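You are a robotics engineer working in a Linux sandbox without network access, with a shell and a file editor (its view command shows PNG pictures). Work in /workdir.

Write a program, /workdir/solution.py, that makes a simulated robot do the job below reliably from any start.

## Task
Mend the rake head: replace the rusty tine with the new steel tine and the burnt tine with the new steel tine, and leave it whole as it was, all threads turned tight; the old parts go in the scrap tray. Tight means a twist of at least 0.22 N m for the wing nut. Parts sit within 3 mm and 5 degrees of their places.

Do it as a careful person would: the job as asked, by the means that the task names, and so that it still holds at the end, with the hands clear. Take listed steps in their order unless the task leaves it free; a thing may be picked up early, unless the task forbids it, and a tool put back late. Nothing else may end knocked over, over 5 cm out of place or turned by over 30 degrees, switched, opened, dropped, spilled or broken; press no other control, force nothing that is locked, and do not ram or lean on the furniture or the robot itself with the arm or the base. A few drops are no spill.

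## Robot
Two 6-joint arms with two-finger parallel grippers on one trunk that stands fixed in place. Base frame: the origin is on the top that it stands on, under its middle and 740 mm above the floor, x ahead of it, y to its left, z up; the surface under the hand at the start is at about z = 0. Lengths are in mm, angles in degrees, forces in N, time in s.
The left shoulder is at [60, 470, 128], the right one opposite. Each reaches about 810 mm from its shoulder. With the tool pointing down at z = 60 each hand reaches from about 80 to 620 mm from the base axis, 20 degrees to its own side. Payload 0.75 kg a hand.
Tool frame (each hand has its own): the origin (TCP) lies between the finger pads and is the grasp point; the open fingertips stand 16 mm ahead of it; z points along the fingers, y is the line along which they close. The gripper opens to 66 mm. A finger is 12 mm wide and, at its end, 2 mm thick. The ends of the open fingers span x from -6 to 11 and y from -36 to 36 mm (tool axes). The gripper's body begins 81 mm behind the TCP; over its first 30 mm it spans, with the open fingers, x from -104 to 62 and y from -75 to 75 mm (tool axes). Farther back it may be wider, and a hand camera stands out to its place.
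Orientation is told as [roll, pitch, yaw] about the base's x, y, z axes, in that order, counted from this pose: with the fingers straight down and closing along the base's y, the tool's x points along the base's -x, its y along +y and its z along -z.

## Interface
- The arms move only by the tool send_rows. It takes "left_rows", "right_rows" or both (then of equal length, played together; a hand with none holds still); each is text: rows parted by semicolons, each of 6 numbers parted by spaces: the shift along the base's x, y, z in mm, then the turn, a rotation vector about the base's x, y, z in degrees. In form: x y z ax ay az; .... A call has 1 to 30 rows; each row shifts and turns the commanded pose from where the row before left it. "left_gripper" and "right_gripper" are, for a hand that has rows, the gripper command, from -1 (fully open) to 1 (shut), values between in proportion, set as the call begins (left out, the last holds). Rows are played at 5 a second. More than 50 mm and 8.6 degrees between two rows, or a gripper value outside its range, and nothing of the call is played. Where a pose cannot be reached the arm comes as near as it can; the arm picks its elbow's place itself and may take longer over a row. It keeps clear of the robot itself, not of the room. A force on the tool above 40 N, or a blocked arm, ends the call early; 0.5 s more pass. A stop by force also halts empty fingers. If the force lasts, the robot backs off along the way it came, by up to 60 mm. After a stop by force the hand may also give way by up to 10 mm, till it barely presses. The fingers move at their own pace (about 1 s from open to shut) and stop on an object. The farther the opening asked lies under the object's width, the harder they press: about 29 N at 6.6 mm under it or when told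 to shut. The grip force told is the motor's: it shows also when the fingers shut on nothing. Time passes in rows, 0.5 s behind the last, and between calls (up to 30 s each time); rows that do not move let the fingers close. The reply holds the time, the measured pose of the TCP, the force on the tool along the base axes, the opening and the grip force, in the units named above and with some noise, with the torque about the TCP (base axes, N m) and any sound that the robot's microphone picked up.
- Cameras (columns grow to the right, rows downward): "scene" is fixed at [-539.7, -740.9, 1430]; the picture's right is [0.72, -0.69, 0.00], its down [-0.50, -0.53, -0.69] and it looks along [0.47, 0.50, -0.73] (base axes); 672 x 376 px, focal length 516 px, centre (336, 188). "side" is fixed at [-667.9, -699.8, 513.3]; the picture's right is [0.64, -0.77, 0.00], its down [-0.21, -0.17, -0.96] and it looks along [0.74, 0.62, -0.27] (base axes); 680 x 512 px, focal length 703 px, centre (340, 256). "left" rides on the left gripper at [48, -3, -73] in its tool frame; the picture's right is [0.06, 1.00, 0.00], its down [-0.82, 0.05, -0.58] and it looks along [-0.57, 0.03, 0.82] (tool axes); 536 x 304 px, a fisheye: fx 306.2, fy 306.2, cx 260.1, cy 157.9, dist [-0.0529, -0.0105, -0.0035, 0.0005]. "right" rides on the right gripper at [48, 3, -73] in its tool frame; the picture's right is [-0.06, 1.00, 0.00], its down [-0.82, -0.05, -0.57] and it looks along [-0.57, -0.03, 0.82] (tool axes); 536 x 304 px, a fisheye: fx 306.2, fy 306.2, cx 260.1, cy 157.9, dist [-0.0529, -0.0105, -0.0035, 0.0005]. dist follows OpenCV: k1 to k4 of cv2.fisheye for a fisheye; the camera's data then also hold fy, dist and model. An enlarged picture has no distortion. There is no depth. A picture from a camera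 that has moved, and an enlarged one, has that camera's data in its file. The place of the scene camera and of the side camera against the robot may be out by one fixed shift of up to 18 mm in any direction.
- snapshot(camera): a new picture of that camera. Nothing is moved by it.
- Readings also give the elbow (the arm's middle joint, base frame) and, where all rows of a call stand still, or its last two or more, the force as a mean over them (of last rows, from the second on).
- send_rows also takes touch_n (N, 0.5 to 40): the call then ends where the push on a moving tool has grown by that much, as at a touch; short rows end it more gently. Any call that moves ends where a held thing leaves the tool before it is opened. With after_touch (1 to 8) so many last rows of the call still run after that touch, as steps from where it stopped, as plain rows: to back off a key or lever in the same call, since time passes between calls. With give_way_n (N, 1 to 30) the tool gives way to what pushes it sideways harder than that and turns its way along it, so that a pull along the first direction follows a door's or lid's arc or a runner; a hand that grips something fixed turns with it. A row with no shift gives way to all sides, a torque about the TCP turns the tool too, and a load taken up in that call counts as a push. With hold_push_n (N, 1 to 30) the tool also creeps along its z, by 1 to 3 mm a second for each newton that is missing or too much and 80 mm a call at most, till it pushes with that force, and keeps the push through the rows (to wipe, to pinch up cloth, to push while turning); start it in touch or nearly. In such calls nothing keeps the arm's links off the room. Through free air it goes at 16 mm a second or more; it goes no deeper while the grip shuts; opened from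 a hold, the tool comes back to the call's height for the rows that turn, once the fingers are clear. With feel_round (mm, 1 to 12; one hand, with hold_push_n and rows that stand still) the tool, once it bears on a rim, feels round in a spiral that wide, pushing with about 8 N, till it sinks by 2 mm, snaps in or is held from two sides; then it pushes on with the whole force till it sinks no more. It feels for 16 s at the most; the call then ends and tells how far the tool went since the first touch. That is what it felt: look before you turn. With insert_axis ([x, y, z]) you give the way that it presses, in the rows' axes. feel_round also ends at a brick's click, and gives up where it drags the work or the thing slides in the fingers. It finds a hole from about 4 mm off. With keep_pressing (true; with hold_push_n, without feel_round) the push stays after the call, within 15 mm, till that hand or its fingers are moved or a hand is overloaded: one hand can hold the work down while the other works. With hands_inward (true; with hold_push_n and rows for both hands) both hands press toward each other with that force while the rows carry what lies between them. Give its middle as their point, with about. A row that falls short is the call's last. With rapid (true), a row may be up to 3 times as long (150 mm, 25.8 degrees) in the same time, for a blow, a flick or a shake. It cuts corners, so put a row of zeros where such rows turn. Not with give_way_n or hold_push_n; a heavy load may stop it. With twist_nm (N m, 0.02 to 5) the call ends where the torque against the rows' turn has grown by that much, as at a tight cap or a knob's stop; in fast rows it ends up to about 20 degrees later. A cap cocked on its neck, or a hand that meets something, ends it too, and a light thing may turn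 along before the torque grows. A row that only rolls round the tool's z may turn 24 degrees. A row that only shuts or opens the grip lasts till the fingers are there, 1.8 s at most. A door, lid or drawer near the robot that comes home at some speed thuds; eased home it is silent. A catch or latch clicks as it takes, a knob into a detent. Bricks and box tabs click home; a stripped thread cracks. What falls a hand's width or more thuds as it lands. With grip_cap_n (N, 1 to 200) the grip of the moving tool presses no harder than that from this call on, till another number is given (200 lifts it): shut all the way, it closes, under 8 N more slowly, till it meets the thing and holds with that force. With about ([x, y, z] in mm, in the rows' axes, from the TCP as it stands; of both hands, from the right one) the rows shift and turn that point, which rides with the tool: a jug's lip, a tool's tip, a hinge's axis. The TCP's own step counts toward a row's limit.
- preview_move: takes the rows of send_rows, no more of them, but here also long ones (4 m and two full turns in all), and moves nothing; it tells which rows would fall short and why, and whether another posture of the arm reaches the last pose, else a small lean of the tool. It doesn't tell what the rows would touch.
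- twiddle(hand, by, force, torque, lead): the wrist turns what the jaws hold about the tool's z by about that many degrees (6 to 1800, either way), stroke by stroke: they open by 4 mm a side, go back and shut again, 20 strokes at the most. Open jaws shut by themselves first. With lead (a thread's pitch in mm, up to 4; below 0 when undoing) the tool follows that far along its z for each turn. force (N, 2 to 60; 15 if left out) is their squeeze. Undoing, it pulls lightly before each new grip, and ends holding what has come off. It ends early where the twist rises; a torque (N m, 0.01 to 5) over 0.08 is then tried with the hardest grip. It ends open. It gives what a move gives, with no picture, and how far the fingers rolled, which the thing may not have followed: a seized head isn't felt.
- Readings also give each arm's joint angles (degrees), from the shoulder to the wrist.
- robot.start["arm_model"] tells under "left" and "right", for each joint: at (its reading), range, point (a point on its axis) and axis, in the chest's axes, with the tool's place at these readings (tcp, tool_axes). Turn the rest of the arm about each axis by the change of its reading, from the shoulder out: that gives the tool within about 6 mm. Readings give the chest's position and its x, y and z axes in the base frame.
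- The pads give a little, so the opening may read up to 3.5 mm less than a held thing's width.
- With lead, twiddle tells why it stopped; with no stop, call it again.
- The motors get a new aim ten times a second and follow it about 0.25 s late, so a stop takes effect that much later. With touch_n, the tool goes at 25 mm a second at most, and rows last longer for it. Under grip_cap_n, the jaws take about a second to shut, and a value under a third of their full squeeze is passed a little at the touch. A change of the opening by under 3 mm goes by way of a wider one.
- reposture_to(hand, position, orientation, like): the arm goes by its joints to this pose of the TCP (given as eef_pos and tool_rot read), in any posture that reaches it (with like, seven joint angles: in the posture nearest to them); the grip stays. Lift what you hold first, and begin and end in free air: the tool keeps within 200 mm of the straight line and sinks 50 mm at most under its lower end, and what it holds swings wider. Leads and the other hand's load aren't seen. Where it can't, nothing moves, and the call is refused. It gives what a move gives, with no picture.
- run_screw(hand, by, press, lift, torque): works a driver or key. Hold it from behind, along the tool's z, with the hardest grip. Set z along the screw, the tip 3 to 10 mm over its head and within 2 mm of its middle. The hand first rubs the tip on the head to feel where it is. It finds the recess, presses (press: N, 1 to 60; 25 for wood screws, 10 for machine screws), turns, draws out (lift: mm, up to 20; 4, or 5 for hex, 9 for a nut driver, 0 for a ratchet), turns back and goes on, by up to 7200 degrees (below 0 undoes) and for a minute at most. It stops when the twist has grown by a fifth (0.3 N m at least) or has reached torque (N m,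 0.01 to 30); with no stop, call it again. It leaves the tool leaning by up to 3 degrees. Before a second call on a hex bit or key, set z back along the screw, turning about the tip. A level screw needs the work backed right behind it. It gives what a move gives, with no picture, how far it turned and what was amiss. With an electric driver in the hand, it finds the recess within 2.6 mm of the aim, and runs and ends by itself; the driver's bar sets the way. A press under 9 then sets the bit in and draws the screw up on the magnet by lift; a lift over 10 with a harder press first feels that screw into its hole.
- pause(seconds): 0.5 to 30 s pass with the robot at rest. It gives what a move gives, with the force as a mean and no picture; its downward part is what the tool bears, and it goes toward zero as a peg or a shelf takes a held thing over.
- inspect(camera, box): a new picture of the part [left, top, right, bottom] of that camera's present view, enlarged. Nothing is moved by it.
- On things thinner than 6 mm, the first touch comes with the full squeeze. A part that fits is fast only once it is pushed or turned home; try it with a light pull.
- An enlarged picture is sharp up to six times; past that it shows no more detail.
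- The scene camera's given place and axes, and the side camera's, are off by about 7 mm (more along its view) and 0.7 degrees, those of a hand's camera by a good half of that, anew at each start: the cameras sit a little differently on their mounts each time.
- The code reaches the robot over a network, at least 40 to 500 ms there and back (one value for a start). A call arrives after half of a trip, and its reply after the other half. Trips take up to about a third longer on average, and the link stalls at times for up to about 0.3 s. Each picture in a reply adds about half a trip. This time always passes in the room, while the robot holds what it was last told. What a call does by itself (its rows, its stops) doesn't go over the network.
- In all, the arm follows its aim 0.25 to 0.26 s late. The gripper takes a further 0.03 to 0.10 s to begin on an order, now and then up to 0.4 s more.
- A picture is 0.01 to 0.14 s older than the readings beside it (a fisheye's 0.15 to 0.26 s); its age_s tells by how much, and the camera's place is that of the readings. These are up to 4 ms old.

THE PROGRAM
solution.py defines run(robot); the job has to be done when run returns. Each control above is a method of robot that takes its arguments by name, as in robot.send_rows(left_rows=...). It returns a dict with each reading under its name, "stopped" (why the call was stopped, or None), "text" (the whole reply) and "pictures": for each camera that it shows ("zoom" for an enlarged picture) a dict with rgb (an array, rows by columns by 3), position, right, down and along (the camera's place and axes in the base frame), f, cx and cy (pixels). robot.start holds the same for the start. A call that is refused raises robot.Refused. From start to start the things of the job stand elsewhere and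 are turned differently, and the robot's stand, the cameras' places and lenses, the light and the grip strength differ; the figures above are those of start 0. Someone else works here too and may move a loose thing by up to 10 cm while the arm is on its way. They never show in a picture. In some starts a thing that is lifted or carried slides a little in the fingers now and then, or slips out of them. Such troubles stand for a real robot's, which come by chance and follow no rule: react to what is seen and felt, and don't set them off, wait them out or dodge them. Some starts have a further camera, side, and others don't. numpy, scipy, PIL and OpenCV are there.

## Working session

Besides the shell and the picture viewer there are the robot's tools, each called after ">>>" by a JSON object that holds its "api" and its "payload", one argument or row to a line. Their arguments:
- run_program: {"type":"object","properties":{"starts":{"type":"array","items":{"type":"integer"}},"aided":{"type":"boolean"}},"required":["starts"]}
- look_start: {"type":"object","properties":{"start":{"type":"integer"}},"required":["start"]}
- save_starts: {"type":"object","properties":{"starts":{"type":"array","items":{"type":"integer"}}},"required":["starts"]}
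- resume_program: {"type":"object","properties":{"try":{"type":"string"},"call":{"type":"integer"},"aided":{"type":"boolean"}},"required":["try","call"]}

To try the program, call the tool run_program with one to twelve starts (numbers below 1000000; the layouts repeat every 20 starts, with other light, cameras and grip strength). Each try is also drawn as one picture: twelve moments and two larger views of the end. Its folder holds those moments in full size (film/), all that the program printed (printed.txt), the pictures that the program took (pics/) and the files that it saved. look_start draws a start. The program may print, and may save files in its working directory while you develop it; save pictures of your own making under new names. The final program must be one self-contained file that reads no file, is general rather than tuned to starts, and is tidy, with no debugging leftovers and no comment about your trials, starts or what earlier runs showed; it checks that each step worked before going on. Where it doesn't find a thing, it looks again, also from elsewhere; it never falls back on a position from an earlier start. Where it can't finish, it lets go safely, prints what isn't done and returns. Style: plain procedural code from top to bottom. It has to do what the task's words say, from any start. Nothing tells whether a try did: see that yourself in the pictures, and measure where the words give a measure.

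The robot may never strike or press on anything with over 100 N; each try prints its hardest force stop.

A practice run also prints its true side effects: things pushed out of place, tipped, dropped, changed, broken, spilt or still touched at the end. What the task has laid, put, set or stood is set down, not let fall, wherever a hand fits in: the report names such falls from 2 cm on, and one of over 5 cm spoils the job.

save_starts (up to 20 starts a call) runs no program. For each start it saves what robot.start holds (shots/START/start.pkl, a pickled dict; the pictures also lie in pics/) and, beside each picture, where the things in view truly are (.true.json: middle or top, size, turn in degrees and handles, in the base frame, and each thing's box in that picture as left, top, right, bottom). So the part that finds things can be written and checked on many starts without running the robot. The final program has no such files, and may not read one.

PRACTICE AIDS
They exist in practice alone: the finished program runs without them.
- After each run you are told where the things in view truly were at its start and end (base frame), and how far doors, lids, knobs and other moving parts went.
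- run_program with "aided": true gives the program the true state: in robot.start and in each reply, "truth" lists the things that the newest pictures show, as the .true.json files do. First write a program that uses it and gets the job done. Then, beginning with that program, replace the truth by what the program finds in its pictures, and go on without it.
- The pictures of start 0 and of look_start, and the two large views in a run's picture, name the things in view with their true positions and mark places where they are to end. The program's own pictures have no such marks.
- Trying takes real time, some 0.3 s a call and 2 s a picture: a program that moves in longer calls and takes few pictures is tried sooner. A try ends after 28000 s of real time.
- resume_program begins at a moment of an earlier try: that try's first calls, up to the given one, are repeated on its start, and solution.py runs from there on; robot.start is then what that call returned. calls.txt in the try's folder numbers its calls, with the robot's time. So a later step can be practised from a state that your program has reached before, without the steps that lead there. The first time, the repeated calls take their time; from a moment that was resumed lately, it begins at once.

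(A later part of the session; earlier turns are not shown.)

```bash
cd /workdir; cat src/d_move.py src/e_bearings.py
```

```text
# ---------------------------------------------------------------- moving

def send(plans, **options):
    """Plays a list of commanded poses for each hand in the plans; returns why that stopped early, or None."""
    jumps = {hand: gap(ARM[hand]['command'], poses[0]) for hand, poses in plans.items()}
    count = int(max(max(norm(jump[:3]) / 48, norm(jump[3:]) / 8.4) for jump in jumps.values())) + 1
    plans = {hand: [frame(ARM[hand]['command'][:3, 3] + jump[:3] * f, rot(jump[3:] * f) @ ARM[hand]['command'][:3, :3])
                    for f in np.arange(1, count) / count] + plans[hand] for hand, jump in jumps.items()}
    for first in range(0, max(map(len, plans.values())), 30):
        parts = {hand: poses[first:first + 30] for hand, poses in plans.items()}
        rows = {hand + '_rows': '; '.join(' '.join('%.3f' % value for value in gap(a, b))
                                          for a, b in zip([ARM[hand]['command']] + part, part))
                for hand, part in parts.items()}
        reading = WORLD['robot'].send_rows(**rows, **options)
        take_reading(reading)
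        stopped = reading['stopped'] or ('out of reach' if 'out of reach' in reading['text'] else None)
        for hand, part in parts.items():
            ARM[hand].update(command=read_pose(reading, hand) if stopped else part[-1], eased=bool(stopped))
            ARM[hand]['friction_cov'] += np.diag(np.square(FRICTION_DRIFT)) * (100 if stopped else 1)
        if stopped:
            return stopped
    return None


def true_angles(hand):
    return ARM[hand]['angles'] + joint_errors(hand, ARM[hand]['angles'])


def lag_of(hand):
    """How far each joint stands behind its command."""
    arm = ARM[hand]
    aim = angles_for(hand, arm['command'], arm['angles'])
    return np.zeros(6) if aim is None else aim - arm['angles']


def sag_terms(hand, angles):
    pose, twists = kinematics(hand, angles)
    rise = np.linalg.solve(jacobian(twists, pose[:3, 3]), np.eye(6)[2])
    return np.column_stack([np.eye(6), np.diag(levers(hand, angles)), rise.clip(-.6, .6)])


def friction(hand, angles):
    """Each joint's sag at these angles and its dead band, as learnt from the moves so far."""
    return sag_terms(hand, angles) @ ARM[hand]['friction'][6:], ARM[hand]['friction'][:6].clip(.05)


def learn_friction(hand, way):
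    """Learns from the lag of the joints that last turned a known way, or that lag more than was thought possible."""
    arm, lag = ARM[hand], lag_of(hand)
    sag, band = friction(hand, arm['angles'])
    way = np.where(way == 0, np.sign(lag - sag) * (np.abs(lag - sag) > band), way)
    terms, cov = np.hstack([np.diag(way), sag_terms(hand, arm['angles'])])[way != 0], arm['friction_cov']
    noise = np.diag(np.square([.08, .12, .15, .12, .15, .15])[way != 0])
    gain = cov @ terms.T @ np.linalg.inv(terms @ cov @ terms.T + noise)
    arm['friction'] = arm['friction'] + gain @ (lag[way != 0] - terms @ arm['friction']).clip(-1, 1)
    arm['friction_cov'] = cov - gain @ terms @ cov


def commands(hand, path):
    """The poses to command for a path of true angles, each joint led by its friction; and how each ends up turning."""
    angles, true = ARM[hand]['angles'], true_angles(hand)
    sag, band = friction(hand, angles)
    ahead, error = ((lag_of(hand) - sag) / band).clip(-2, 2), joint_errors(hand, true)
    poses, last, run = [], angles, np.zeros(6)
    for target in path:
        target = angles + target - true - joint_errors(hand, target) + error
        way = np.sign(target - last) * (np.abs(target - last) > .015)
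        ahead = np.where((way != 0) & (ahead * way < .7), way * .95, ahead)
        run = np.where(run * way < 0, 0, run) + target - last
        poses.append(kinematics(hand, target + friction(hand, target)[0] + band * ahead)[0])
        last = target
    return poses + poses[-1:], np.sign(run) * (np.abs(run) > 1)


def follow(paths, free=False, **options):
    """Takes each hand's joints along its path of true angles; in free air that teaches their friction."""
    count, plans, ways = max(3, *map(len, paths.values())), {}, {}
    before = {hand: ARM[hand]['angles'] for hand in paths}
    for hand, path in paths.items():
        knots = np.linspace(0, len(path), count + 1)[1:]
        even = [np.interp(knots, range(len(path) + 1), joint) for joint in np.transpose([true_angles(hand), *path])]
        plans[hand], ways[hand] = commands(hand, np.transpose(even))
    stopped = send(plans, **options)
    if free and any(reading_of(hand, 'force')[2] > 14 for hand in paths):
        stopped = stopped or 'a hand bears on something'
    for hand in paths if free and not stopped else ():
        moved = ARM[hand]['angles'] - before[hand]
        learn_friction(hand, np.sign(moved) * (np.abs(moved) > .08) if count == 3 else ways[hand])
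    return stopped


def relaxed(hand):
    """The command under which the large joints neither push nor pull."""
    if ARM[hand]['eased']:
        return ARM[hand]['command']
    angles = ARM[hand]['angles']
    return kinematics(hand, angles + np.r_[friction(hand, angles)[0][:3], lag_of(hand)[3:]])[0]


def press_depth(hand):
    """How far a hand may aim beyond a surface to bear on it lightly: the nearer its shoulder, the stiffer it is."""
    return min(8, 1.5 + 4 * (norm((pose_of(hand)[:3, 3] - ARM[hand]['points'][0])[:2]) / 430) ** 3)


def jaws(opening, *hands):
    return {hand + '_gripper': 1 - opening / 33 for hand in hands}


def grip(opening, *hands):
    """Eases the arms, then opens or shuts their hands."""
    if not all(ARM[hand]['eased'] for hand in hands):
        send({hand: [relaxed(hand)] for hand in hands})
    send({hand: [ARM[hand]['command']] for hand in hands}, **jaws(opening, *hands))


def within_limits(hand, angles):
    if angles is None:
        return False
    low, high = ARM[hand]['limits'].T
    read = angles - WORLD['state'][ARM[hand]['slot']][6:12]
    return bool(np.all((read > low + [3, 3, 25, 3, 3, 3]) & (read < high - 3)))


def posture_for(hand, goal):
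    """The joint angles, elbow up, at which a hand reaches a pose, or None."""
    arm = ARM[hand]
    seed = np.array([0, 15, 85, 0, 80, 0.])
    ahead, wanted = (point - arm['points'][0] for point in (kinematics(hand, seed)[0][:3, 3], goal[:3, 3]))
    seed[0] = (np.arctan2(wanted[1], wanted[0]) - np.arctan2(ahead[1], ahead[0])) / RAD * arm['axes'][0, 2]
    seed[5] = gap(kinematics(hand, seed)[0], goal)[3:] @ kinematics(hand, seed)[1][3:, 5]
    angles = angles_for(hand, goal, seed)
    angles = None if angles is None else (angles + 180) % 360 - 180
    return angles if within_limits(hand, angles) else None


def straight(hand, angles, goal, speed):
    """The joint angles along a straight line to a goal, rolling the way that the wrist allows, or None."""
    start = kinematics(hand, angles)[0]
    across = np.cross(start[:3, 2], goal[:3, 2])
    swing = unit(across) * np.arctan2(norm(across), start[:3, 2] @ goal[:3, 2]) / RAD
    short, shift = rotvec(start[:3, :3].T @ rot(-swing) @ goal[:3, :3])[2], goal[:3, 3] - start[:3, 3]
    for roll in (short, short - 360 * np.sign(short)):
        path, count = [angles], int(max(norm(shift) / speed, np.hypot(norm(swing), roll) / 6.5)) + 1
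        for f in np.arange(1, count + 1) / count:
            pose = frame(start[:3, 3] + shift * f, rot(swing * f) @ start[:3, :3] @ rot(UP * roll * f))
            path.append(angles_for(hand, pose, path[-1]))
            if not within_limits(hand, path[-1]):
                break
        else:
            return path[1:]
    return None


def route(hand, goals, speed):
    path = [true_angles(hand)]
    for goal in goals:
        leg = straight(hand, path[-1], goal, speed)
        if leg is None:
            return None
        path += leg
    return path[1:]


def require(condition, complaint):
    if not condition:
        raise RuntimeError(complaint)


def move(*goals, speed=12, **options):
    """Moves hands in straight lines; each goal holds a true pose for each of them. Returns why it stopped, or None."""
    paths = {hand: route(hand, [goal[hand] for goal in goals], speed) for hand in goals[0]}
    require(all(paths.values()), 'a hand cannot reach its goal')
    return follow(paths, **options)


def lift(height, *hands, speed=12):
    return move({hand: raised(pose_of(hand), height) for hand in hands}, speed=speed)


def correction(hand, goal, point, tolerance):
    """The angles that bring a point of the tool to where it is in the goal, by the wrist if that will do; or None."""
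    angles = true_angles(hand)
    pose, twists = kinematics(hand, angles)
    error = np.r_[apply(goal, point) - apply(pose, point), gap(pose, goal)[3:]]
    if norm(error[:2]) < tolerance and abs(error[2]) < 1 + tolerance and norm(error[3:5]) < 1 + tolerance and abs(error[5]) < max(1.2, 2 * tolerance):
        return None
    step = np.zeros(6)
    joints, rows = ([3, 4, 5], [0, 1, 5]) if abs(error[2]) < .8 + tolerance else ([1, 3, 4, 5], [0, 1, 2, 5])
    effect = jacobian(twists, apply(pose, point))
    step[joints] = np.linalg.solve(effect[np.ix_(rows, joints)], error[rows])
    if norm((error - effect @ step)[3:5]) < 1.2 and norm(error[:3]) < 8 and abs(error[5]) < 15:
        return [angles + step]
    path = route(hand, [goal], 12)
    require(path, 'a hand cannot reach its goal')
    return path


def settle(goals, point=(0, 0, 0), tolerance=.6):
    """Brings each hand exactly to its goal, as judged at a point of the tool."""
    for _ in range(6):
        paths = {hand: path for hand, goal in goals.items() if (path := correction(hand, goal, point, tolerance))}
        if not paths:
            break
        require(not follow(paths, free=True), 'a hand met something')


def set_down(goals):
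    """Lowers hands till what they hold has just reached the table."""
    for _ in range(3):
        if move({hand: raised(goal, -1) for hand, goal in goals.items()}, speed=4) or all(
                pose_of(hand)[2, 3] < goal[2, 3] + 2.5 or reading_of(hand, 'force')[2] > 8 for hand, goal in goals.items()):
            break


def load_of(hand):
    """Points on a hand and on what it carries, in the tool's frame."""
    into = inverse(pose_of(hand))
    return np.vstack([apply(into @ pose_of(name), thing['shape']['hull']) for name, thing in THING.items()
                      if carrier_of(name) == hand and len(thing['shape']['hull'])])


def obstacles(hand, leave_out=()):
    return solids([name for name in THING if carrier_of(name) == hand] + list(leave_out)).values()


def travel(hand, goal, speed=35, **options):
    """Takes a hand through free air to a goal, by the simplest way that keeps clear of all things."""
    start, load, bodies = pose_of(hand), load_of(hand), obstacles(hand)
    margin = min(20, *(distance_to(bodies, apply(pose, load)).min() - 1.5 for pose in (start, goal)))
    ways = []
    stay, back, home = frame(), frame((-80, 0, 0)), frame((30, 110 * side_of(hand), 0))
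    for first, last in ((stay, stay), (back, stay), (stay, back), (home, stay), (stay, home), (back, back), (home, home)):
        for height in (0, 170, 210, 250, 300):
            leave, arrive = (raised(pose, max(0, height - pose[2, 3])) for pose in (start, goal))
            stops = [start, leave, first @ leave, last @ arrive, arrive, goal]
            ways.append([b for a, b in zip(stops, stops[1:]) if b is goal or norm(gap(a, b)) > 1])
    best = (-1, None)
    for way in ways:
        path = route(hand, way, speed)
        if path:
            poses = [kinematics(hand, (a + b) / 2)[0] for a, b in zip(path, path[1:])] + [goal]
            best = max(best, (min(distance_to(bodies, apply(pose, load)).min() for pose in poses), path), key=lambda b: b[0])
            if best[0] >= margin:
                break
    room, path = best
    require(path and room >= min(margin, 5), 'the %s hand has no free way' % hand)
    require(not follow({hand: path}, free=True, **options), 'the %s hand was stopped on its way' % hand)


def roll(hand, degrees, opening, start=None, press=0, **options):
    """Sets the jaws, then turns the last joint alone, anticlockwise from above, while aiming so much lower."""
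    start, count = ARM[hand]['command'] if start is None else start, int(abs(degrees) / 23) + 1
    poses = [start @ frame(rotation=rot(-UP * degrees * f)) for f in np.arange(1, count + 1) / count]
    pressed = [raised(pose, -press) for pose in [start] * (start is not ARM[hand]['command']) + poses]
    return send({hand: [ARM[hand]['command']] + pressed + poses[-1:] * int(press > 0)}, **jaws(opening, hand), **options)


# ---------------------------------------------------------------- getting one's bearings

def side_of(hand):
    return np.sign(ARM[hand]['points'][0][1])


def other(hand):
    return HANDS[1 - HANDS.index(hand)]


def nearest_hand(point):
    return min(HANDS, key=lambda hand: norm((point - ARM[hand]['points'][0])[:2]))


def on_rake(y, z):
    return apply(pose_of('rake'), (0, y, z))


def pointing_down(position, yaw=0., lean=0.):
    """A pose of the tool; its wrist may lean to the camera's side."""
    return upright(position, yaw) @ frame(rotation=rot((0, -lean, 0)) @ DOWN)


def heading(direction):
    return np.arctan2(direction[1], direction[0]) / RAD


def stand_aside(hand):
    """Takes a hand up to its own side, out of the other's way."""
    goal = pointing_down((260, 340 * side_of(hand), 290))
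    if norm(gap(pose_of(hand), goal)[:3]) > 30:
        travel(hand, goal)


def lookouts(hand):
    """Views of the table from one high place after another."""
    for x, y, yaw in ((235, 230, 0), (235, 120, 0), (260, 400, 0), (280, 300, -90), (280, 250, 90), (330, 250, 180)):
        if y < 200:
            stand_aside(other(hand))
        travel(hand, pointing_down((x, y * side_of(hand), 315), yaw * side_of(hand)))
        yield take(hand)


def look_down_on(hand, point, height):
    """A picture from above a point, or from as near to that as the hand reaches."""
    stand_aside(other(hand))
    towards = unit((ARM[hand]['points'][0] - point) * [1, 1, 0])
    poses = (pointing_down(point * [1, 1, 0] + towards * back + (-25, 0, height)) for back in range(0, 400, 20))
    pose = next((pose for pose in poses if posture_for(hand, raised(pose, 10)) is not None), None)
    require(pose is not None, 'there is no place to look from')
    travel(hand, pose)
    return look(hand)


def find_rake(view):
    """Finds the whole rake on its stand in a hand's picture, and with it the errors of that hand."""
    before, seen = memory(), search(view, 'stand', STAND, np.arange(-180, 180, 3))
    if seen is not None and 'stand' not in THING:
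        note('stand', STAND, None, seen, [50, 50, 0, 0, 0, 20])
        note('rake', RAKE, 'stand', frame(), [.7, .7, .1, 0, 0, .1])
        note('strip', STRIP, 'rake', frame(UP * STRIP_SEAT), [.4, .4, .1, 0, 0, .1])
        for y in STUDS:
            note(('nut', y), NUT, 'rake', frame((0, y, NUT_SEAT)), [0, 0, .3, 0, 0, 0])
    if seen is not None and best_fit(view, ['stand', 'rake', 'strip'], [seen @ frame((0, y, 0)) for y in (0, -16, 16, -32, 32)]):
        return True
    recall(before)
    return False


def find_block(view):
    before, seen = memory(), search(view, 'block', BLOCK, np.arange(-45, 45, 6))
    if seen is not None:
        note('block', BLOCK, None, seen, [50, 50, 0, 0, 0, 90])
        if best_fit(view, ['block'], [seen @ upright((0, 0, 0), yaw) for yaw in (0, 90, -15, 15, 75, 105)]):
            return True
    recall(before)
    return False


def find_tray(view):
    seen = search(view, 'tray', TRAY, np.arange(-45, 45, 5))
    if seen is not None:
        note('tray', TRAY, None, seen)
    return seen is not None


def find_others(view):
    """Looks for the tray and the block of new tines, as far as they are still missing; returns whether both are known."""
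    return all(['tray' in THING or find_tray(view), 'block' in THING or find_block(view)])


def survey():
    """Finds the rake with each hand's camera, and the tray and the block with either."""
    for hand in HANDS:
        view = next((view for view in lookouts(hand) if find_fingers(view) and find_rake(view)), None)
        require(view, 'the %s hand does not see the rake' % hand)
        known = find_others(view)
    for hand in HANDS:
        known = known or any(fit(view, ['stand', 'rake', 'strip']) and find_others(view) for view in lookouts(hand))
    require(known, 'the scrap tray or the new tines are not to be seen')


def views_round(point):
    """Pictures from above a point, and then of the whole table."""
    nearest = nearest_hand(point)
    yield look_down_on(nearest, point * [1, 1, 0] + (-40 if point[0] > 170 else 130 - point[0], 0, 0), 290)
    for hand in (nearest, other(nearest)):
        for view in lookouts(hand):
            fit(view, ['stand', 'rake'])
            yield view


def find_again(name, seats):
    """Finds a lost nut or tine: in the seat (carrier, poses, floor) that it was over, or lying somewhere."""
    form, last = THING[name]['shape'], pose_of(name)[:3, 3]
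    for on, poses, floor in seats:
        place = (pose_of(on) @ poses[0])[:3, 3]
        if norm((place - last)[:2]) < 20:
            hand = nearest_hand(place)
            look_down_on(hand, place, 235)
            view = take(hand, place)
            pose = spot(view, form, [pose_of(on) @ pose for pose in poses], [2.5, 2.5, 1, 1.5, 1.5, 10], floor)
            if pose is not None:
                seen = inverse(pose_of(on)) @ pose
                return note(name, form, on, upright((*poses[0][:2, 3], seen[2, 3]), yaw_of(seen)))
    length = np.ptp(form['hull'], axis=0).max()
    for view in views_round(last):
        places = [place for place, size in oddities(view) if .5 * length < size < 1.4 * length and 0 < place[0, 3] < 600]
        for place in sorted(places, key=lambda place: norm((place[:3, 3] - last)[:2]))[:3]:
            closer = take(view['hand'], place[:3, 3], int(length) + 30)
            pose = spot(closer, form, [place @ rest for rest in form['rests']], [3, 3, 3, 3, 3, 6])
            if pose is not None:
                return put(name, None, pose)
    require(False, 'a part is nowhere to be seen')


# ---------------------------------------------------------------- holding things

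PINCH = np.array([2.8, 0, 11])  # the point of the tool at which the very tips of the fingers hold a thing


def opening_of(hand):
    return reading_of(hand, 'gripper_width')


def holds(hand, form):
    return abs(opening_of(hand) - form['grip']) < 2.8 and gripping(hand)


def carried_by(hand):
    return [name for name, thing in THING.items() if thing['on'] == hand and 'grip' in thing['shape']]


def expect(name, seen, complaint):
    """Gives a thing up for lost unless it was seen."""
    if not seen:
        lose(name)
    require(seen, complaint)


def pitch_of(held):
    """The lean of the tool at which a part that it holds like this stands upright."""
    return np.arctan2(-held[0, 2], -held[2, 2]) / RAD


def pitched(pose, height, pitches):
    """A held part's pose, and that pose as it would be after swinging about the line between the jaws."""
    pivot = apply(pose, UP * height)
    return [frame(pivot, rot((0, pitch, 0))) @ frame(-pivot) @ pose for pitch in pitches]


def in_hand(hand, name):
    return inverse(pose_of(hand)) @ pose_of(name)


def carried_to(hand, name, goal):
    """The tool's pose that puts the thing in the hand at a goal."""
    return goal @ inverse(in_hand(hand, name))


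def best_pose(hand, poses, leave_out=(), clear=40):
    """Of some poses for the tool, the one with room round it for which the wrist rolls least, or None."""
    load, bodies, ranked = load_of(hand), obstacles(hand, [*leave_out, other(hand) + ' body', other(hand) + ' fingers']), []
    for pose in poses:
        angles = posture_for(hand, pose)
        if angles is not None and posture_for(hand, raised(pose, clear)) is not None:
            ranked.append((min(20, distance_to(bodies, apply(pose, load)).min()) - abs(angles[5]) / 90, len(ranked), pose))
    return max(ranked)[2] if ranked else None


def parking_place(hand, near):
    """A spot of the table before the rake with room for a part and, higher up, for the hand."""
    bodies = [*obstacles(hand, [other(hand) + ' body', other(hand) + ' fingers']), (inverse(strip_place()), STRIP['boxes'])]
    places = table_grid(0, 15).reshape(-1, 3)
    span = norm((places - ARM[hand]['points'][0])[:, :2])
    places = places[(span > 215) & (span < 470) & (places[:, 0] > 40) & (places[:, 0] < pose_of('stand')[0, 3] - 60)
                    & (np.abs(places[:, 1]) < 400)]
    room = np.minimum(distance_to(bodies, places) - 55, distance_to(bodies, places + UP * 125) - 125).clip(max=0)
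    return places[(room - .02 * norm(places - near)).argmax()]


def strip_place():
    """Where the keeper strip is to lie meanwhile: alongside the rake and midway between the arms."""
    stand = pose_of('stand')
    return upright(apply(stand, (-125, inverse(stand)[1, 3], 0)), yaw_of(stand))
```

```bash
cd /workdir; cat src/f_nuts.py src/g_strip.py
```

```text
# ---------------------------------------------------------------- the wing nuts

NUT_OPEN = 54   # the opening that clears the wings
NUT_GRIP = 18   # the TCP's height over the nut's foot
WING_TIPS = 14  # their height over it
THREAD = 8.4    # how far a nut rises before it is off the thread


def nut_grasps(nut, height=0):
    """The tool's poses with the jaws at a nut's wing tips; for one on its side the hand leans along with it."""
    pose = pose_of(nut)
    if tilt_of(pose) < 45:
        return [pointing_down(pose[:3, 3] + UP * (NUT_GRIP + height), yaw_of(pose) + flip) for flip in (0, 180)]
    place = [*apply(pose, UP * WING_TIPS)[:2], apply(pose, NUT['contour'][:, :3])[:, 2].min() + 7.5 + height]
    return [pointing_down(place, heading(-pose[:, 2]), 45) @ frame(-PINCH)]


def nearest_nut_grasp(hand, nut, height=0):
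    return min(nut_grasps(nut, height), key=lambda pose: norm(gap(pose_of(hand), pose)[3:]))


def nut_height(nut):
    return (inverse(pose_of('rake')) @ pose_of(nut))[2, 3] - NUT_SEAT


def see_nut(view, nut):
    """Finds a nut near its noted place, at any heading; on its stud it also tells the filter where the rake is."""
    start = pose_of(nut)
    guesses = [upright(start[:3, 3], yaw) @ frame(rotation=start[:3, :3]) for yaw in range(0, 180, 30)]
    if whereabouts(nut) != 'rake':
        return see(view, nut, guesses, [2.5, 2.5, 2, 3, 3, 10])
    pose = spot(view, NUT, guesses, [2.5, 2.5, 1.5, 0, 0, 10])
    if pose is not None:
        confirm(view, nut, (0, 0, 0), pose[:3, 3], 1.5)
        THING[nut]['pose'] = THING[nut]['pose'] @ upright((0, 0, 0), yaw_of(pose) - yaw_of(start))
    return pose is not None


def see_held_nut(view, nut):
    hand = view['hand']
    guesses = [pose_of(hand) @ pose for pose in pitched(THING[nut]['pose'], WING_TIPS, (0, 15, -15, 30, -30, 45, -45))]
    require(holds(hand, NUT) and see(view, nut, guesses, [2, .7, 2.5, 2, 6, 6]), 'a wing nut does not show in the jaws')


def find_nut(nut):
    if whereabouts(nut) == 'lost':
        poses = [upright((0, nut[1], NUT_SEAT + height), yaw) for height in (8, 4, 0) for yaw in range(0, 180, 30)]
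        find_again(nut, [('rake', poses, -1)])
        loosen(nut, [0, 0, 1, 0, 0, 0])


def reach_round_nut(hand, nut, grasp):
    """Brings the open jaws from above to either side of a nut's wing tips."""
    stand_aside(other(hand))
    travel(hand, raised(grasp, 45), **jaws(NUT_OPEN, hand))
    expect(nut, see_nut(look(hand), nut), 'a wing nut is not where it was')
    settle({hand: nearest_nut_grasp(hand, nut, 28)}, tolerance=1.5)
    require(not move({hand: nearest_nut_grasp(hand, nut, 1)}, speed=7, free=True), 'a hand met something at a wing nut')
    centre_on_nut(hand, nut)


def centre_on_nut(hand, nut):
    loosen('rake', [.3, .3, .05, 0, 0, .05])
    expect(nut, see_nut(look(hand), nut), 'a wing nut does not show between the jaws')
    settle({hand: nearest_nut_grasp(hand, nut)}, tolerance=.7)


def wrist_roll(hand, angles=None):
    """The last joint's angle, counted anticlockwise from above."""
    angles = ARM[hand]['angles'] if angles is None else angles
    return angles[5] * np.sign(kinematics(hand, angles)[1][5, 5])


def rolled_most_nearly(hand, poses, degrees):
    rolls = [(abs(wrist_roll(hand, angles) - degrees), k) for k, pose in enumerate(poses)
             if (angles := posture_for(hand, pose)) is not None]
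    require(rolls, 'a stud is out of reach')
    return poses[min(rolls)[1]]


def stroke(hand, nut, way, press=0, **options):
    """Grips a nut and turns it as far as the wrist's quarter turn that way; returns why that stopped early, or None."""
    before = wrist_roll(hand)
    stopped = roll(hand, way * 90 - before, 0, relaxed(hand), press, **options)
    turned = (wrist_roll(hand) - before) * (opening_of(hand) > 30)
    rise = np.clip(PITCH * turned / 360, -max(nut_height(nut), 0), max(THREAD + 1 - nut_height(nut), 0))
    THING[nut]['pose'] = THING[nut]['pose'] @ upright(UP * rise, turned)
    loosen(nut, [0, 0, .15 if way > 0 else .4, 0, 0, 0])
    return stopped


def swing_back(hand, nut, way, look_again):
    """Opens the jaws, turns them back by half a turn if the wrist allows that, and centres them on the nut anew."""
    roll(hand, -way * 180 * (way * wrist_roll(hand) > 20), NUT_OPEN)
    if look_again:
        centre_on_nut(hand, nut)
    else:
        settle({hand: nearest_nut_grasp(hand, nut)}, tolerance=1.8)


def unscrew(hand, nut):
    """Turns a nut off its stud and lifts it clear."""
    reach_round_nut(hand, nut, rolled_most_nearly(hand, nut_grasps(nut), -60))
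    risen = nut_height(nut)
    for count in range(1, 30):
        before = nut_height(nut)
        stroke(hand, nut, 1)
        risen, held = risen + nut_height(nut) - before, holds(hand, NUT)
        if held and (risen > THREAD or nut_height(nut) > THREAD + .8) and lift_nut(hand, nut):
            return
        swing_back(hand, nut, 1, count in (1, 4, 8) or not held or risen > THREAD - .7)
    require(False, 'a wing nut does not come off')


def lift_nut(hand, nut):
    """Pulls lightly at a nut and lifts it if it is off the thread; else leaves the hand where it was."""
    start, pull = pose_of(hand), 3 + press_depth(hand)
    lift(pull, hand, speed=3)
    if pose_of(hand)[2, 3] - start[2, 3] < .4 * pull:
        move({hand: start}, speed=5)
        return False
    note(nut, NUT, hand, frame(UP * NUT_GRIP, DOWN))
    move({hand: raised(start, 32)}, speed=8)
    see_held_nut(look(hand), nut)
    return True


def standing_pose(nut, place, yaw):
    """The tool's pose that sets the nut in it on the table, as nearly upright as the hand may lean there."""
    held = THING[nut]['pose']
    tool = pointing_down((0, 0, 0), yaw, np.clip(pitch_of(held), -32, 45))
    points = apply(tool @ held, NUT['contour'][:, :3])
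    return frame(place - [*(tool @ held)[:2, 3], points[:, 2].min()]) @ tool


def park_nut(hand, nut):
    """Stands the nut in the hand on the table."""
    stand_aside(other(hand))
    place = parking_place(hand, on_rake(nut[1], 0))
    tool = best_pose(hand, [standing_pose(nut, place, yaw) for yaw in range(0, 360, 30)])
    require(tool is not None, 'there is no room to put a wing nut down')
    travel(hand, raised(tool, 40))
    see_held_nut(look(hand), nut)
    tool = standing_pose(nut, place, yaw_of(tool))
    settle({hand: raised(tool, 14)}, tolerance=2)
    set_down({hand: tool})
    require(holds(hand, NUT), 'a wing nut has left the jaws')
    grip(NUT_OPEN, hand)
    put(nut, None, upright(pose_of(nut)[:3, 3] * [1, 1, 0], yaw_of(pose_of(nut))))
    lift(40, hand)
    expect(nut, see_nut(look(hand), nut) and tilt_of(pose_of(nut)) < 15, 'a wing nut does not stand where it was put')


def pick_up_nut(hands, nut):
    """Takes a loose nut with the first of these hands that reaches it."""
    grasps = [(hand, grasp) for hand in hands if (grasp := best_pose(hand, nut_grasps(nut), [nut])) is not None]
    require(grasps, 'a wing nut is out of reach')
    hand, grasp = grasps[0]
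    reach_round_nut(hand, nut, grasp)
    held = inverse(nearest_nut_grasp(hand, nut)) @ pose_of(nut)
    grip(0, hand)
    expect(nut, holds(hand, NUT), 'the jaws missed a wing nut')
    note(nut, NUT, hand, held)
    lift(40, hand)
    see_held_nut(look(hand), nut)


def take_nut_off(y):
    hand, nut = nearest_hand(on_rake(y, 0)), ('nut', y)
    find_nut(nut)
    if whereabouts(nut) == 'rake':
        unscrew(hand, nut)
    elif whereabouts(nut) == 'table':
        pick_up_nut([hand, other(hand)], nut)
    park_nut(whereabouts(nut), nut)


def slip_nut_over(hand, nut, y):
    """Brings the nut in the hand over a stud, lowers it onto the start of the thread and lets go."""
    above = on_rake(y, STUD_TOP + 24 + NUT_GRIP)
    stand_aside(other(hand))
    travel(hand, rolled_most_nearly(hand, [pointing_down(above, yaw) for yaw in range(0, 360, 15)], 90))
    yaw = yaw_of(pose_of(nut))
    at = lambda height: {hand: carried_to(hand, nut, upright(on_rake(y, STUD_TOP + height), yaw))}
    for _ in range(3):
        for last in (False, True):
            view = look(hand)
            see_held_nut(view, nut)
            require(anchor(view, 'rake', STUD, (0, y, STUD_TOP), NUT_SEAT) or not last, 'a stud does not show')
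            settle(at(5 if last else 22), in_hand(hand, nut)[:3, 3], .4 if last else 1.2)
        move(at(-6 - press_depth(hand)), speed=3)
        for degrees in (-30, 30, 0):
            see_held_nut(look(hand), nut)
            if nut_height(nut) < STUD_TOP - NUT_SEAT - 3:
                grip(NUT_OPEN, hand)
                seated = upright((0, y, NUT_SEAT + 8), yaw_of(pose_of(nut)) - yaw_of(pose_of('rake')))
                return note(nut, NUT, 'rake', seated, [0, 0, 1, 0, 0, 0])
            roll(hand, degrees, 0)
        move(at(22), speed=8)
    require(False, 'a wing nut does not go onto its stud')


def twist_of(hand):
    return reading_of(hand, 'wrist_torque')[2]


def run_down(hand, nut):
    """Turns a nut down its stud till the twist rises; returns the twist that the wrist's own friction gives."""
    idle = []
    for count in range(1, 24):
        stopped = stroke(hand, nut, -1, press_depth(hand) + 2 if nut_height(nut) > 6 else 2, twist_nm=.13)
        held = holds(hand, NUT)
        if stopped and held:
            return np.median(idle) if idle else .1
        idle.append(twist_of(hand))
        swing_back(hand, nut, -1, count % 3 == 1 or not held or nut_height(nut) < .8)
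    return None


def tighten(hand, idle):
    """Turns on by small steps till the twist is safely over what the task asks."""
    twists = []
    while len(twists) < 2 or np.mean(twists[-2:]) < .31:
        require(len(twists) < 20 and opening_of(hand) > 30, 'a wing nut does not come tight')
        roll(hand, -3, 0)
        twists.append(twist_of(hand) - idle)
    grip(NUT_OPEN, hand)
    lift(35, hand)


def put_nut_on(y):
    hand, nut = nearest_hand(on_rake(y, 0)), ('nut', y)
    find_nut(nut)
    if whereabouts(nut) == 'table':
        pick_up_nut([hand, other(hand)], nut)
    if whereabouts(nut) in HANDS and (whereabouts(nut) != hand or tilt_of(THING[nut]['pose']) < 165):
        park_nut(whereabouts(nut), nut)
        pick_up_nut([hand], nut)
    if whereabouts(nut) == hand:
        slip_nut_over(hand, nut, y)
        centre_on_nut(hand, nut)
    else:
        reach_round_nut(hand, nut, rolled_most_nearly(hand, nut_grasps(nut), 60))
    idle = run_down(hand, nut)
    if idle is not None:
        tighten(hand, idle)
        expect(nut, see_nut(look(hand), nut), 'a wing nut does not show on its stud')
    if idle is None or nut_height(nut) > 3.5:
        unscrew(hand, nut)
        require(False, 'a wing nut did not go down its stud')


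# ---------------------------------------------------------------- the keeper strip, which both hands carry by its ends

STRIP_OPEN = 46
STRIP_GRIP = 20  # the TCP's height over the strip's underside
END_HOLE = STUDS[-1]


def strip_grasps(pose, half=END_HOLE):
    """Each tool's pose at its end hole of a strip at this pose, with the camera looking inward."""
    return {hand: pointing_down(apply(pose, (0, half * side_of(hand), STRIP_GRIP)), yaw_of(pose) - 90 * side_of(hand))
            for hand in HANDS}


def strip_at(pose):
    """Each tool's pose with which the carried strip is at this pose."""
    grasps = strip_grasps(pose, norm(gap(pose_of('left end'), pose_of('right end'))[:3]) / 2)
    return {hand: grasps[hand] @ frame(UP * STRIP_GRIP - in_hand(hand, hand + ' end')[:3, 3]) for hand in HANDS}


def carried_strip():
    """The level pose of the carried strip."""
    left, right = (pose_of(hand + ' end')[:3, 3] for hand in HANDS)
    return upright((left + right) / 2, heading(left - right) - 90)


def see_strip(hand):
    """Finds a hand's end of the strip: by its edges, and by its end hole or the stud in that."""
    y = END_HOLE * side_of(hand)
    if whereabouts('strip') == 'rake':
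        view = look(hand)
        return strip_on_rake(view) and anchor(view, 'rake', STUD, (0, y, STUD_TOP), NUT_SEAT)
    view = look(hand, needed=['strip'])
    return view['good'] and anchor(view, 'strip', STRIP_HOLE, (0, y, STRIP_HEIGHT))


def strip_on_rake(view):
    points = apply(pose_of('rake'), [(x, y, NUT_SEAT) for x in (-9, 9) for y in range(-195, 196, 5)])
    return share_in(view, GREEN, points[norm(points - view['pose'][:3, 3]).argsort()[:50]]) > .7


def find_strip():
    """Finds the lost strip, on the rake or on the table."""
    last = pose_of('strip')[:3, 3]
    if strip_on_rake(look_down_on('left', on_rake(100, 0), 250)):
        return note('strip', STRIP, 'rake', frame(UP * STRIP_SEAT), [.5, .5, .1, 0, 0, .15])
    for view in views_round(last):
        before, seen = memory(), search(view, 'strip', STRIP, np.arange(-60, 61, 2))
        if seen is not None:
            note('strip', STRIP, None, seen, [50, 50, 0, 0, 0, 20])
            if best_fit(view, ['strip'], [seen @ frame((0, y, 0)) for y in (0, -16, 16, -32, 32)]):
                return
        recall(before)
    require(False, 'the keeper strip is nowhere to be seen')


def see_held_strip(hand):
    """Finds anew how a hand holds its end of the strip; returns the picture."""
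    loosen(hand + ' end', [.3, 1.5, 1.5, 1.5, .7, .5])
    view = look(hand, needed=[hand + ' end'])
    require(holds(hand, STRIP_END) and view['good'], 'the keeper strip does not show in the jaws')
    anchor(view, hand + ' end', STRIP_HOLE, (0, 0, STRIP_HEIGHT))
    return view


def pick_up_strip():
    if whereabouts('strip') == 'lost':
        find_strip()
    loosen('strip', [.5, .5, 0, 0, 0, .15] if whereabouts('strip') == 'rake' else [2, 2, 0, 0, 0, 1])
    for hand in HANDS:
        travel(hand, raised(strip_grasps(pose_of('strip'))[hand], 45), **jaws(STRIP_OPEN, hand))
        expect('strip', see_strip(hand), 'the keeper strip is not where it was')
    settle(strip_grasps(raised(pose_of('strip'), 26)), tolerance=1.5)
    require(not move(strip_grasps(pose_of('strip')), speed=7, free=True), 'a hand met something at the keeper strip')
    expect('strip', all([see_strip(hand) for hand in HANDS]), 'the keeper strip is not between the jaws')
    settle(strip_grasps(pose_of('strip')))
    grip(0, *HANDS)
    expect('strip', all(holds(hand, STRIP_END) for hand in HANDS), 'the jaws missed the keeper strip')
    for hand in HANDS:
        end = pose_of('strip') @ upright((0, END_HOLE * side_of(hand), 0), 90 + 90 * side_of(hand))
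        note(hand + ' end', STRIP_END, hand, inverse(pose_of(hand)) @ end, [1, 1, 1, 0, 0, 0])
    lose('strip')
    require(not lift(42, *HANDS, speed=4), 'the keeper strip does not come up')
    for hand in HANDS:
        see_held_strip(hand)


def carry_strip(*poses):
    """Carries the strip through some level poses, turning it by small steps."""
    stops = [carried_strip()]
    for pose in poses:
        start, step = stops[-1], gap(stops[-1], pose)
        count = int(abs(step[5]) / 5) + 1
        stops += [upright(start[:3, 3] + step[:3] * f, yaw_of(start) + step[5] * f) for f in np.arange(1, count + 1) / count]
    require(not move(*map(strip_at, stops[1:]), speed=16), 'the keeper strip was stopped on its way')


def let_go_of_strip():
    grip(STRIP_OPEN, *HANDS)
    for hand in HANDS:
        del THING[hand + ' end']
    lift(45, *HANDS)


def lay_strip_down():
    place, start = strip_place(), carried_strip()
    height = max(start[2, 3], STUD_TOP + 14 if start[2, 3] > 100 else 0)
    carry_strip(raised(start, height - start[2, 3]), raised(place, height), raised(place, 25))
    for hand in HANDS:
        see_held_strip(hand)
    set_down(strip_at(place))
    require(all(holds(hand, STRIP_END) for hand in HANDS), 'the keeper strip has left the jaws')
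    note('strip', STRIP, None, place, [3, 3, 0, 0, 0, 1])
    let_go_of_strip()
    expect('strip', all([see_strip(hand) for hand in HANDS]), 'the keeper strip does not lie where it was put')


def take_strip_off():
    if 'left end' not in THING:
        pick_up_strip()
    lay_strip_down()


def put_strip_on():
    if 'left end' not in THING:
        pick_up_strip()
    over = lambda x, y, z: pose_of('rake') @ frame((x, y, z))
    pressed = lambda pose: {hand: raised(tool, -press_depth(hand)) for hand, tool in strip_at(pose).items()}
    ends = lambda: np.array([pose_of(hand + ' end')[2, 3] for hand in HANDS]) - pose_of('rake')[2, 3]
    if ends().min() < 100:
        carry_strip(raised(strip_place(), 45), raised(strip_place(), STUD_TOP + 14))
    for x, y in ((0, 0), (0, 0), (1, 0), (-1, 0), (0, 1), (0, -1)):
        carry_strip(over(-45, 0, STUD_TOP + 14))
        loosen('rake', [.4, .4, .05, 0, 0, .08])
        for hand in HANDS:
            anchor(see_held_strip(hand), 'rake', STUD, (0, END_HOLE * side_of(hand), STUD_TOP), STRIP_SEAT)
        carry_strip(over(x, y, STUD_TOP + 12))
        for hand in HANDS:
            see_held_strip(hand)
        settle(strip_at(over(x, y, STUD_TOP + 6)), UP * STRIP_GRIP, .4)
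        move(pressed(over(x, y, STUD_TOP - 3)), speed=3)
        if ends().max() < STUD_TOP - 2:
            move(pressed(over(0, 0, STRIP_SEAT)), speed=4)
        for hand in HANDS:
            see_held_strip(hand)
        if ends().max() < STRIP_SEAT + 4:
            break
        move(strip_at(over(x, y, STUD_TOP + 14)), speed=5)
    else:
        require(False, 'the keeper strip does not go over the studs')
    note('strip', STRIP, 'rake', frame(UP * STRIP_SEAT), [.5, .5, .1, 0, 0, .15])
    let_go_of_strip()
    expect('strip', all([see_strip(hand) for hand in HANDS]), 'the keeper strip does not lie on the tines')
```

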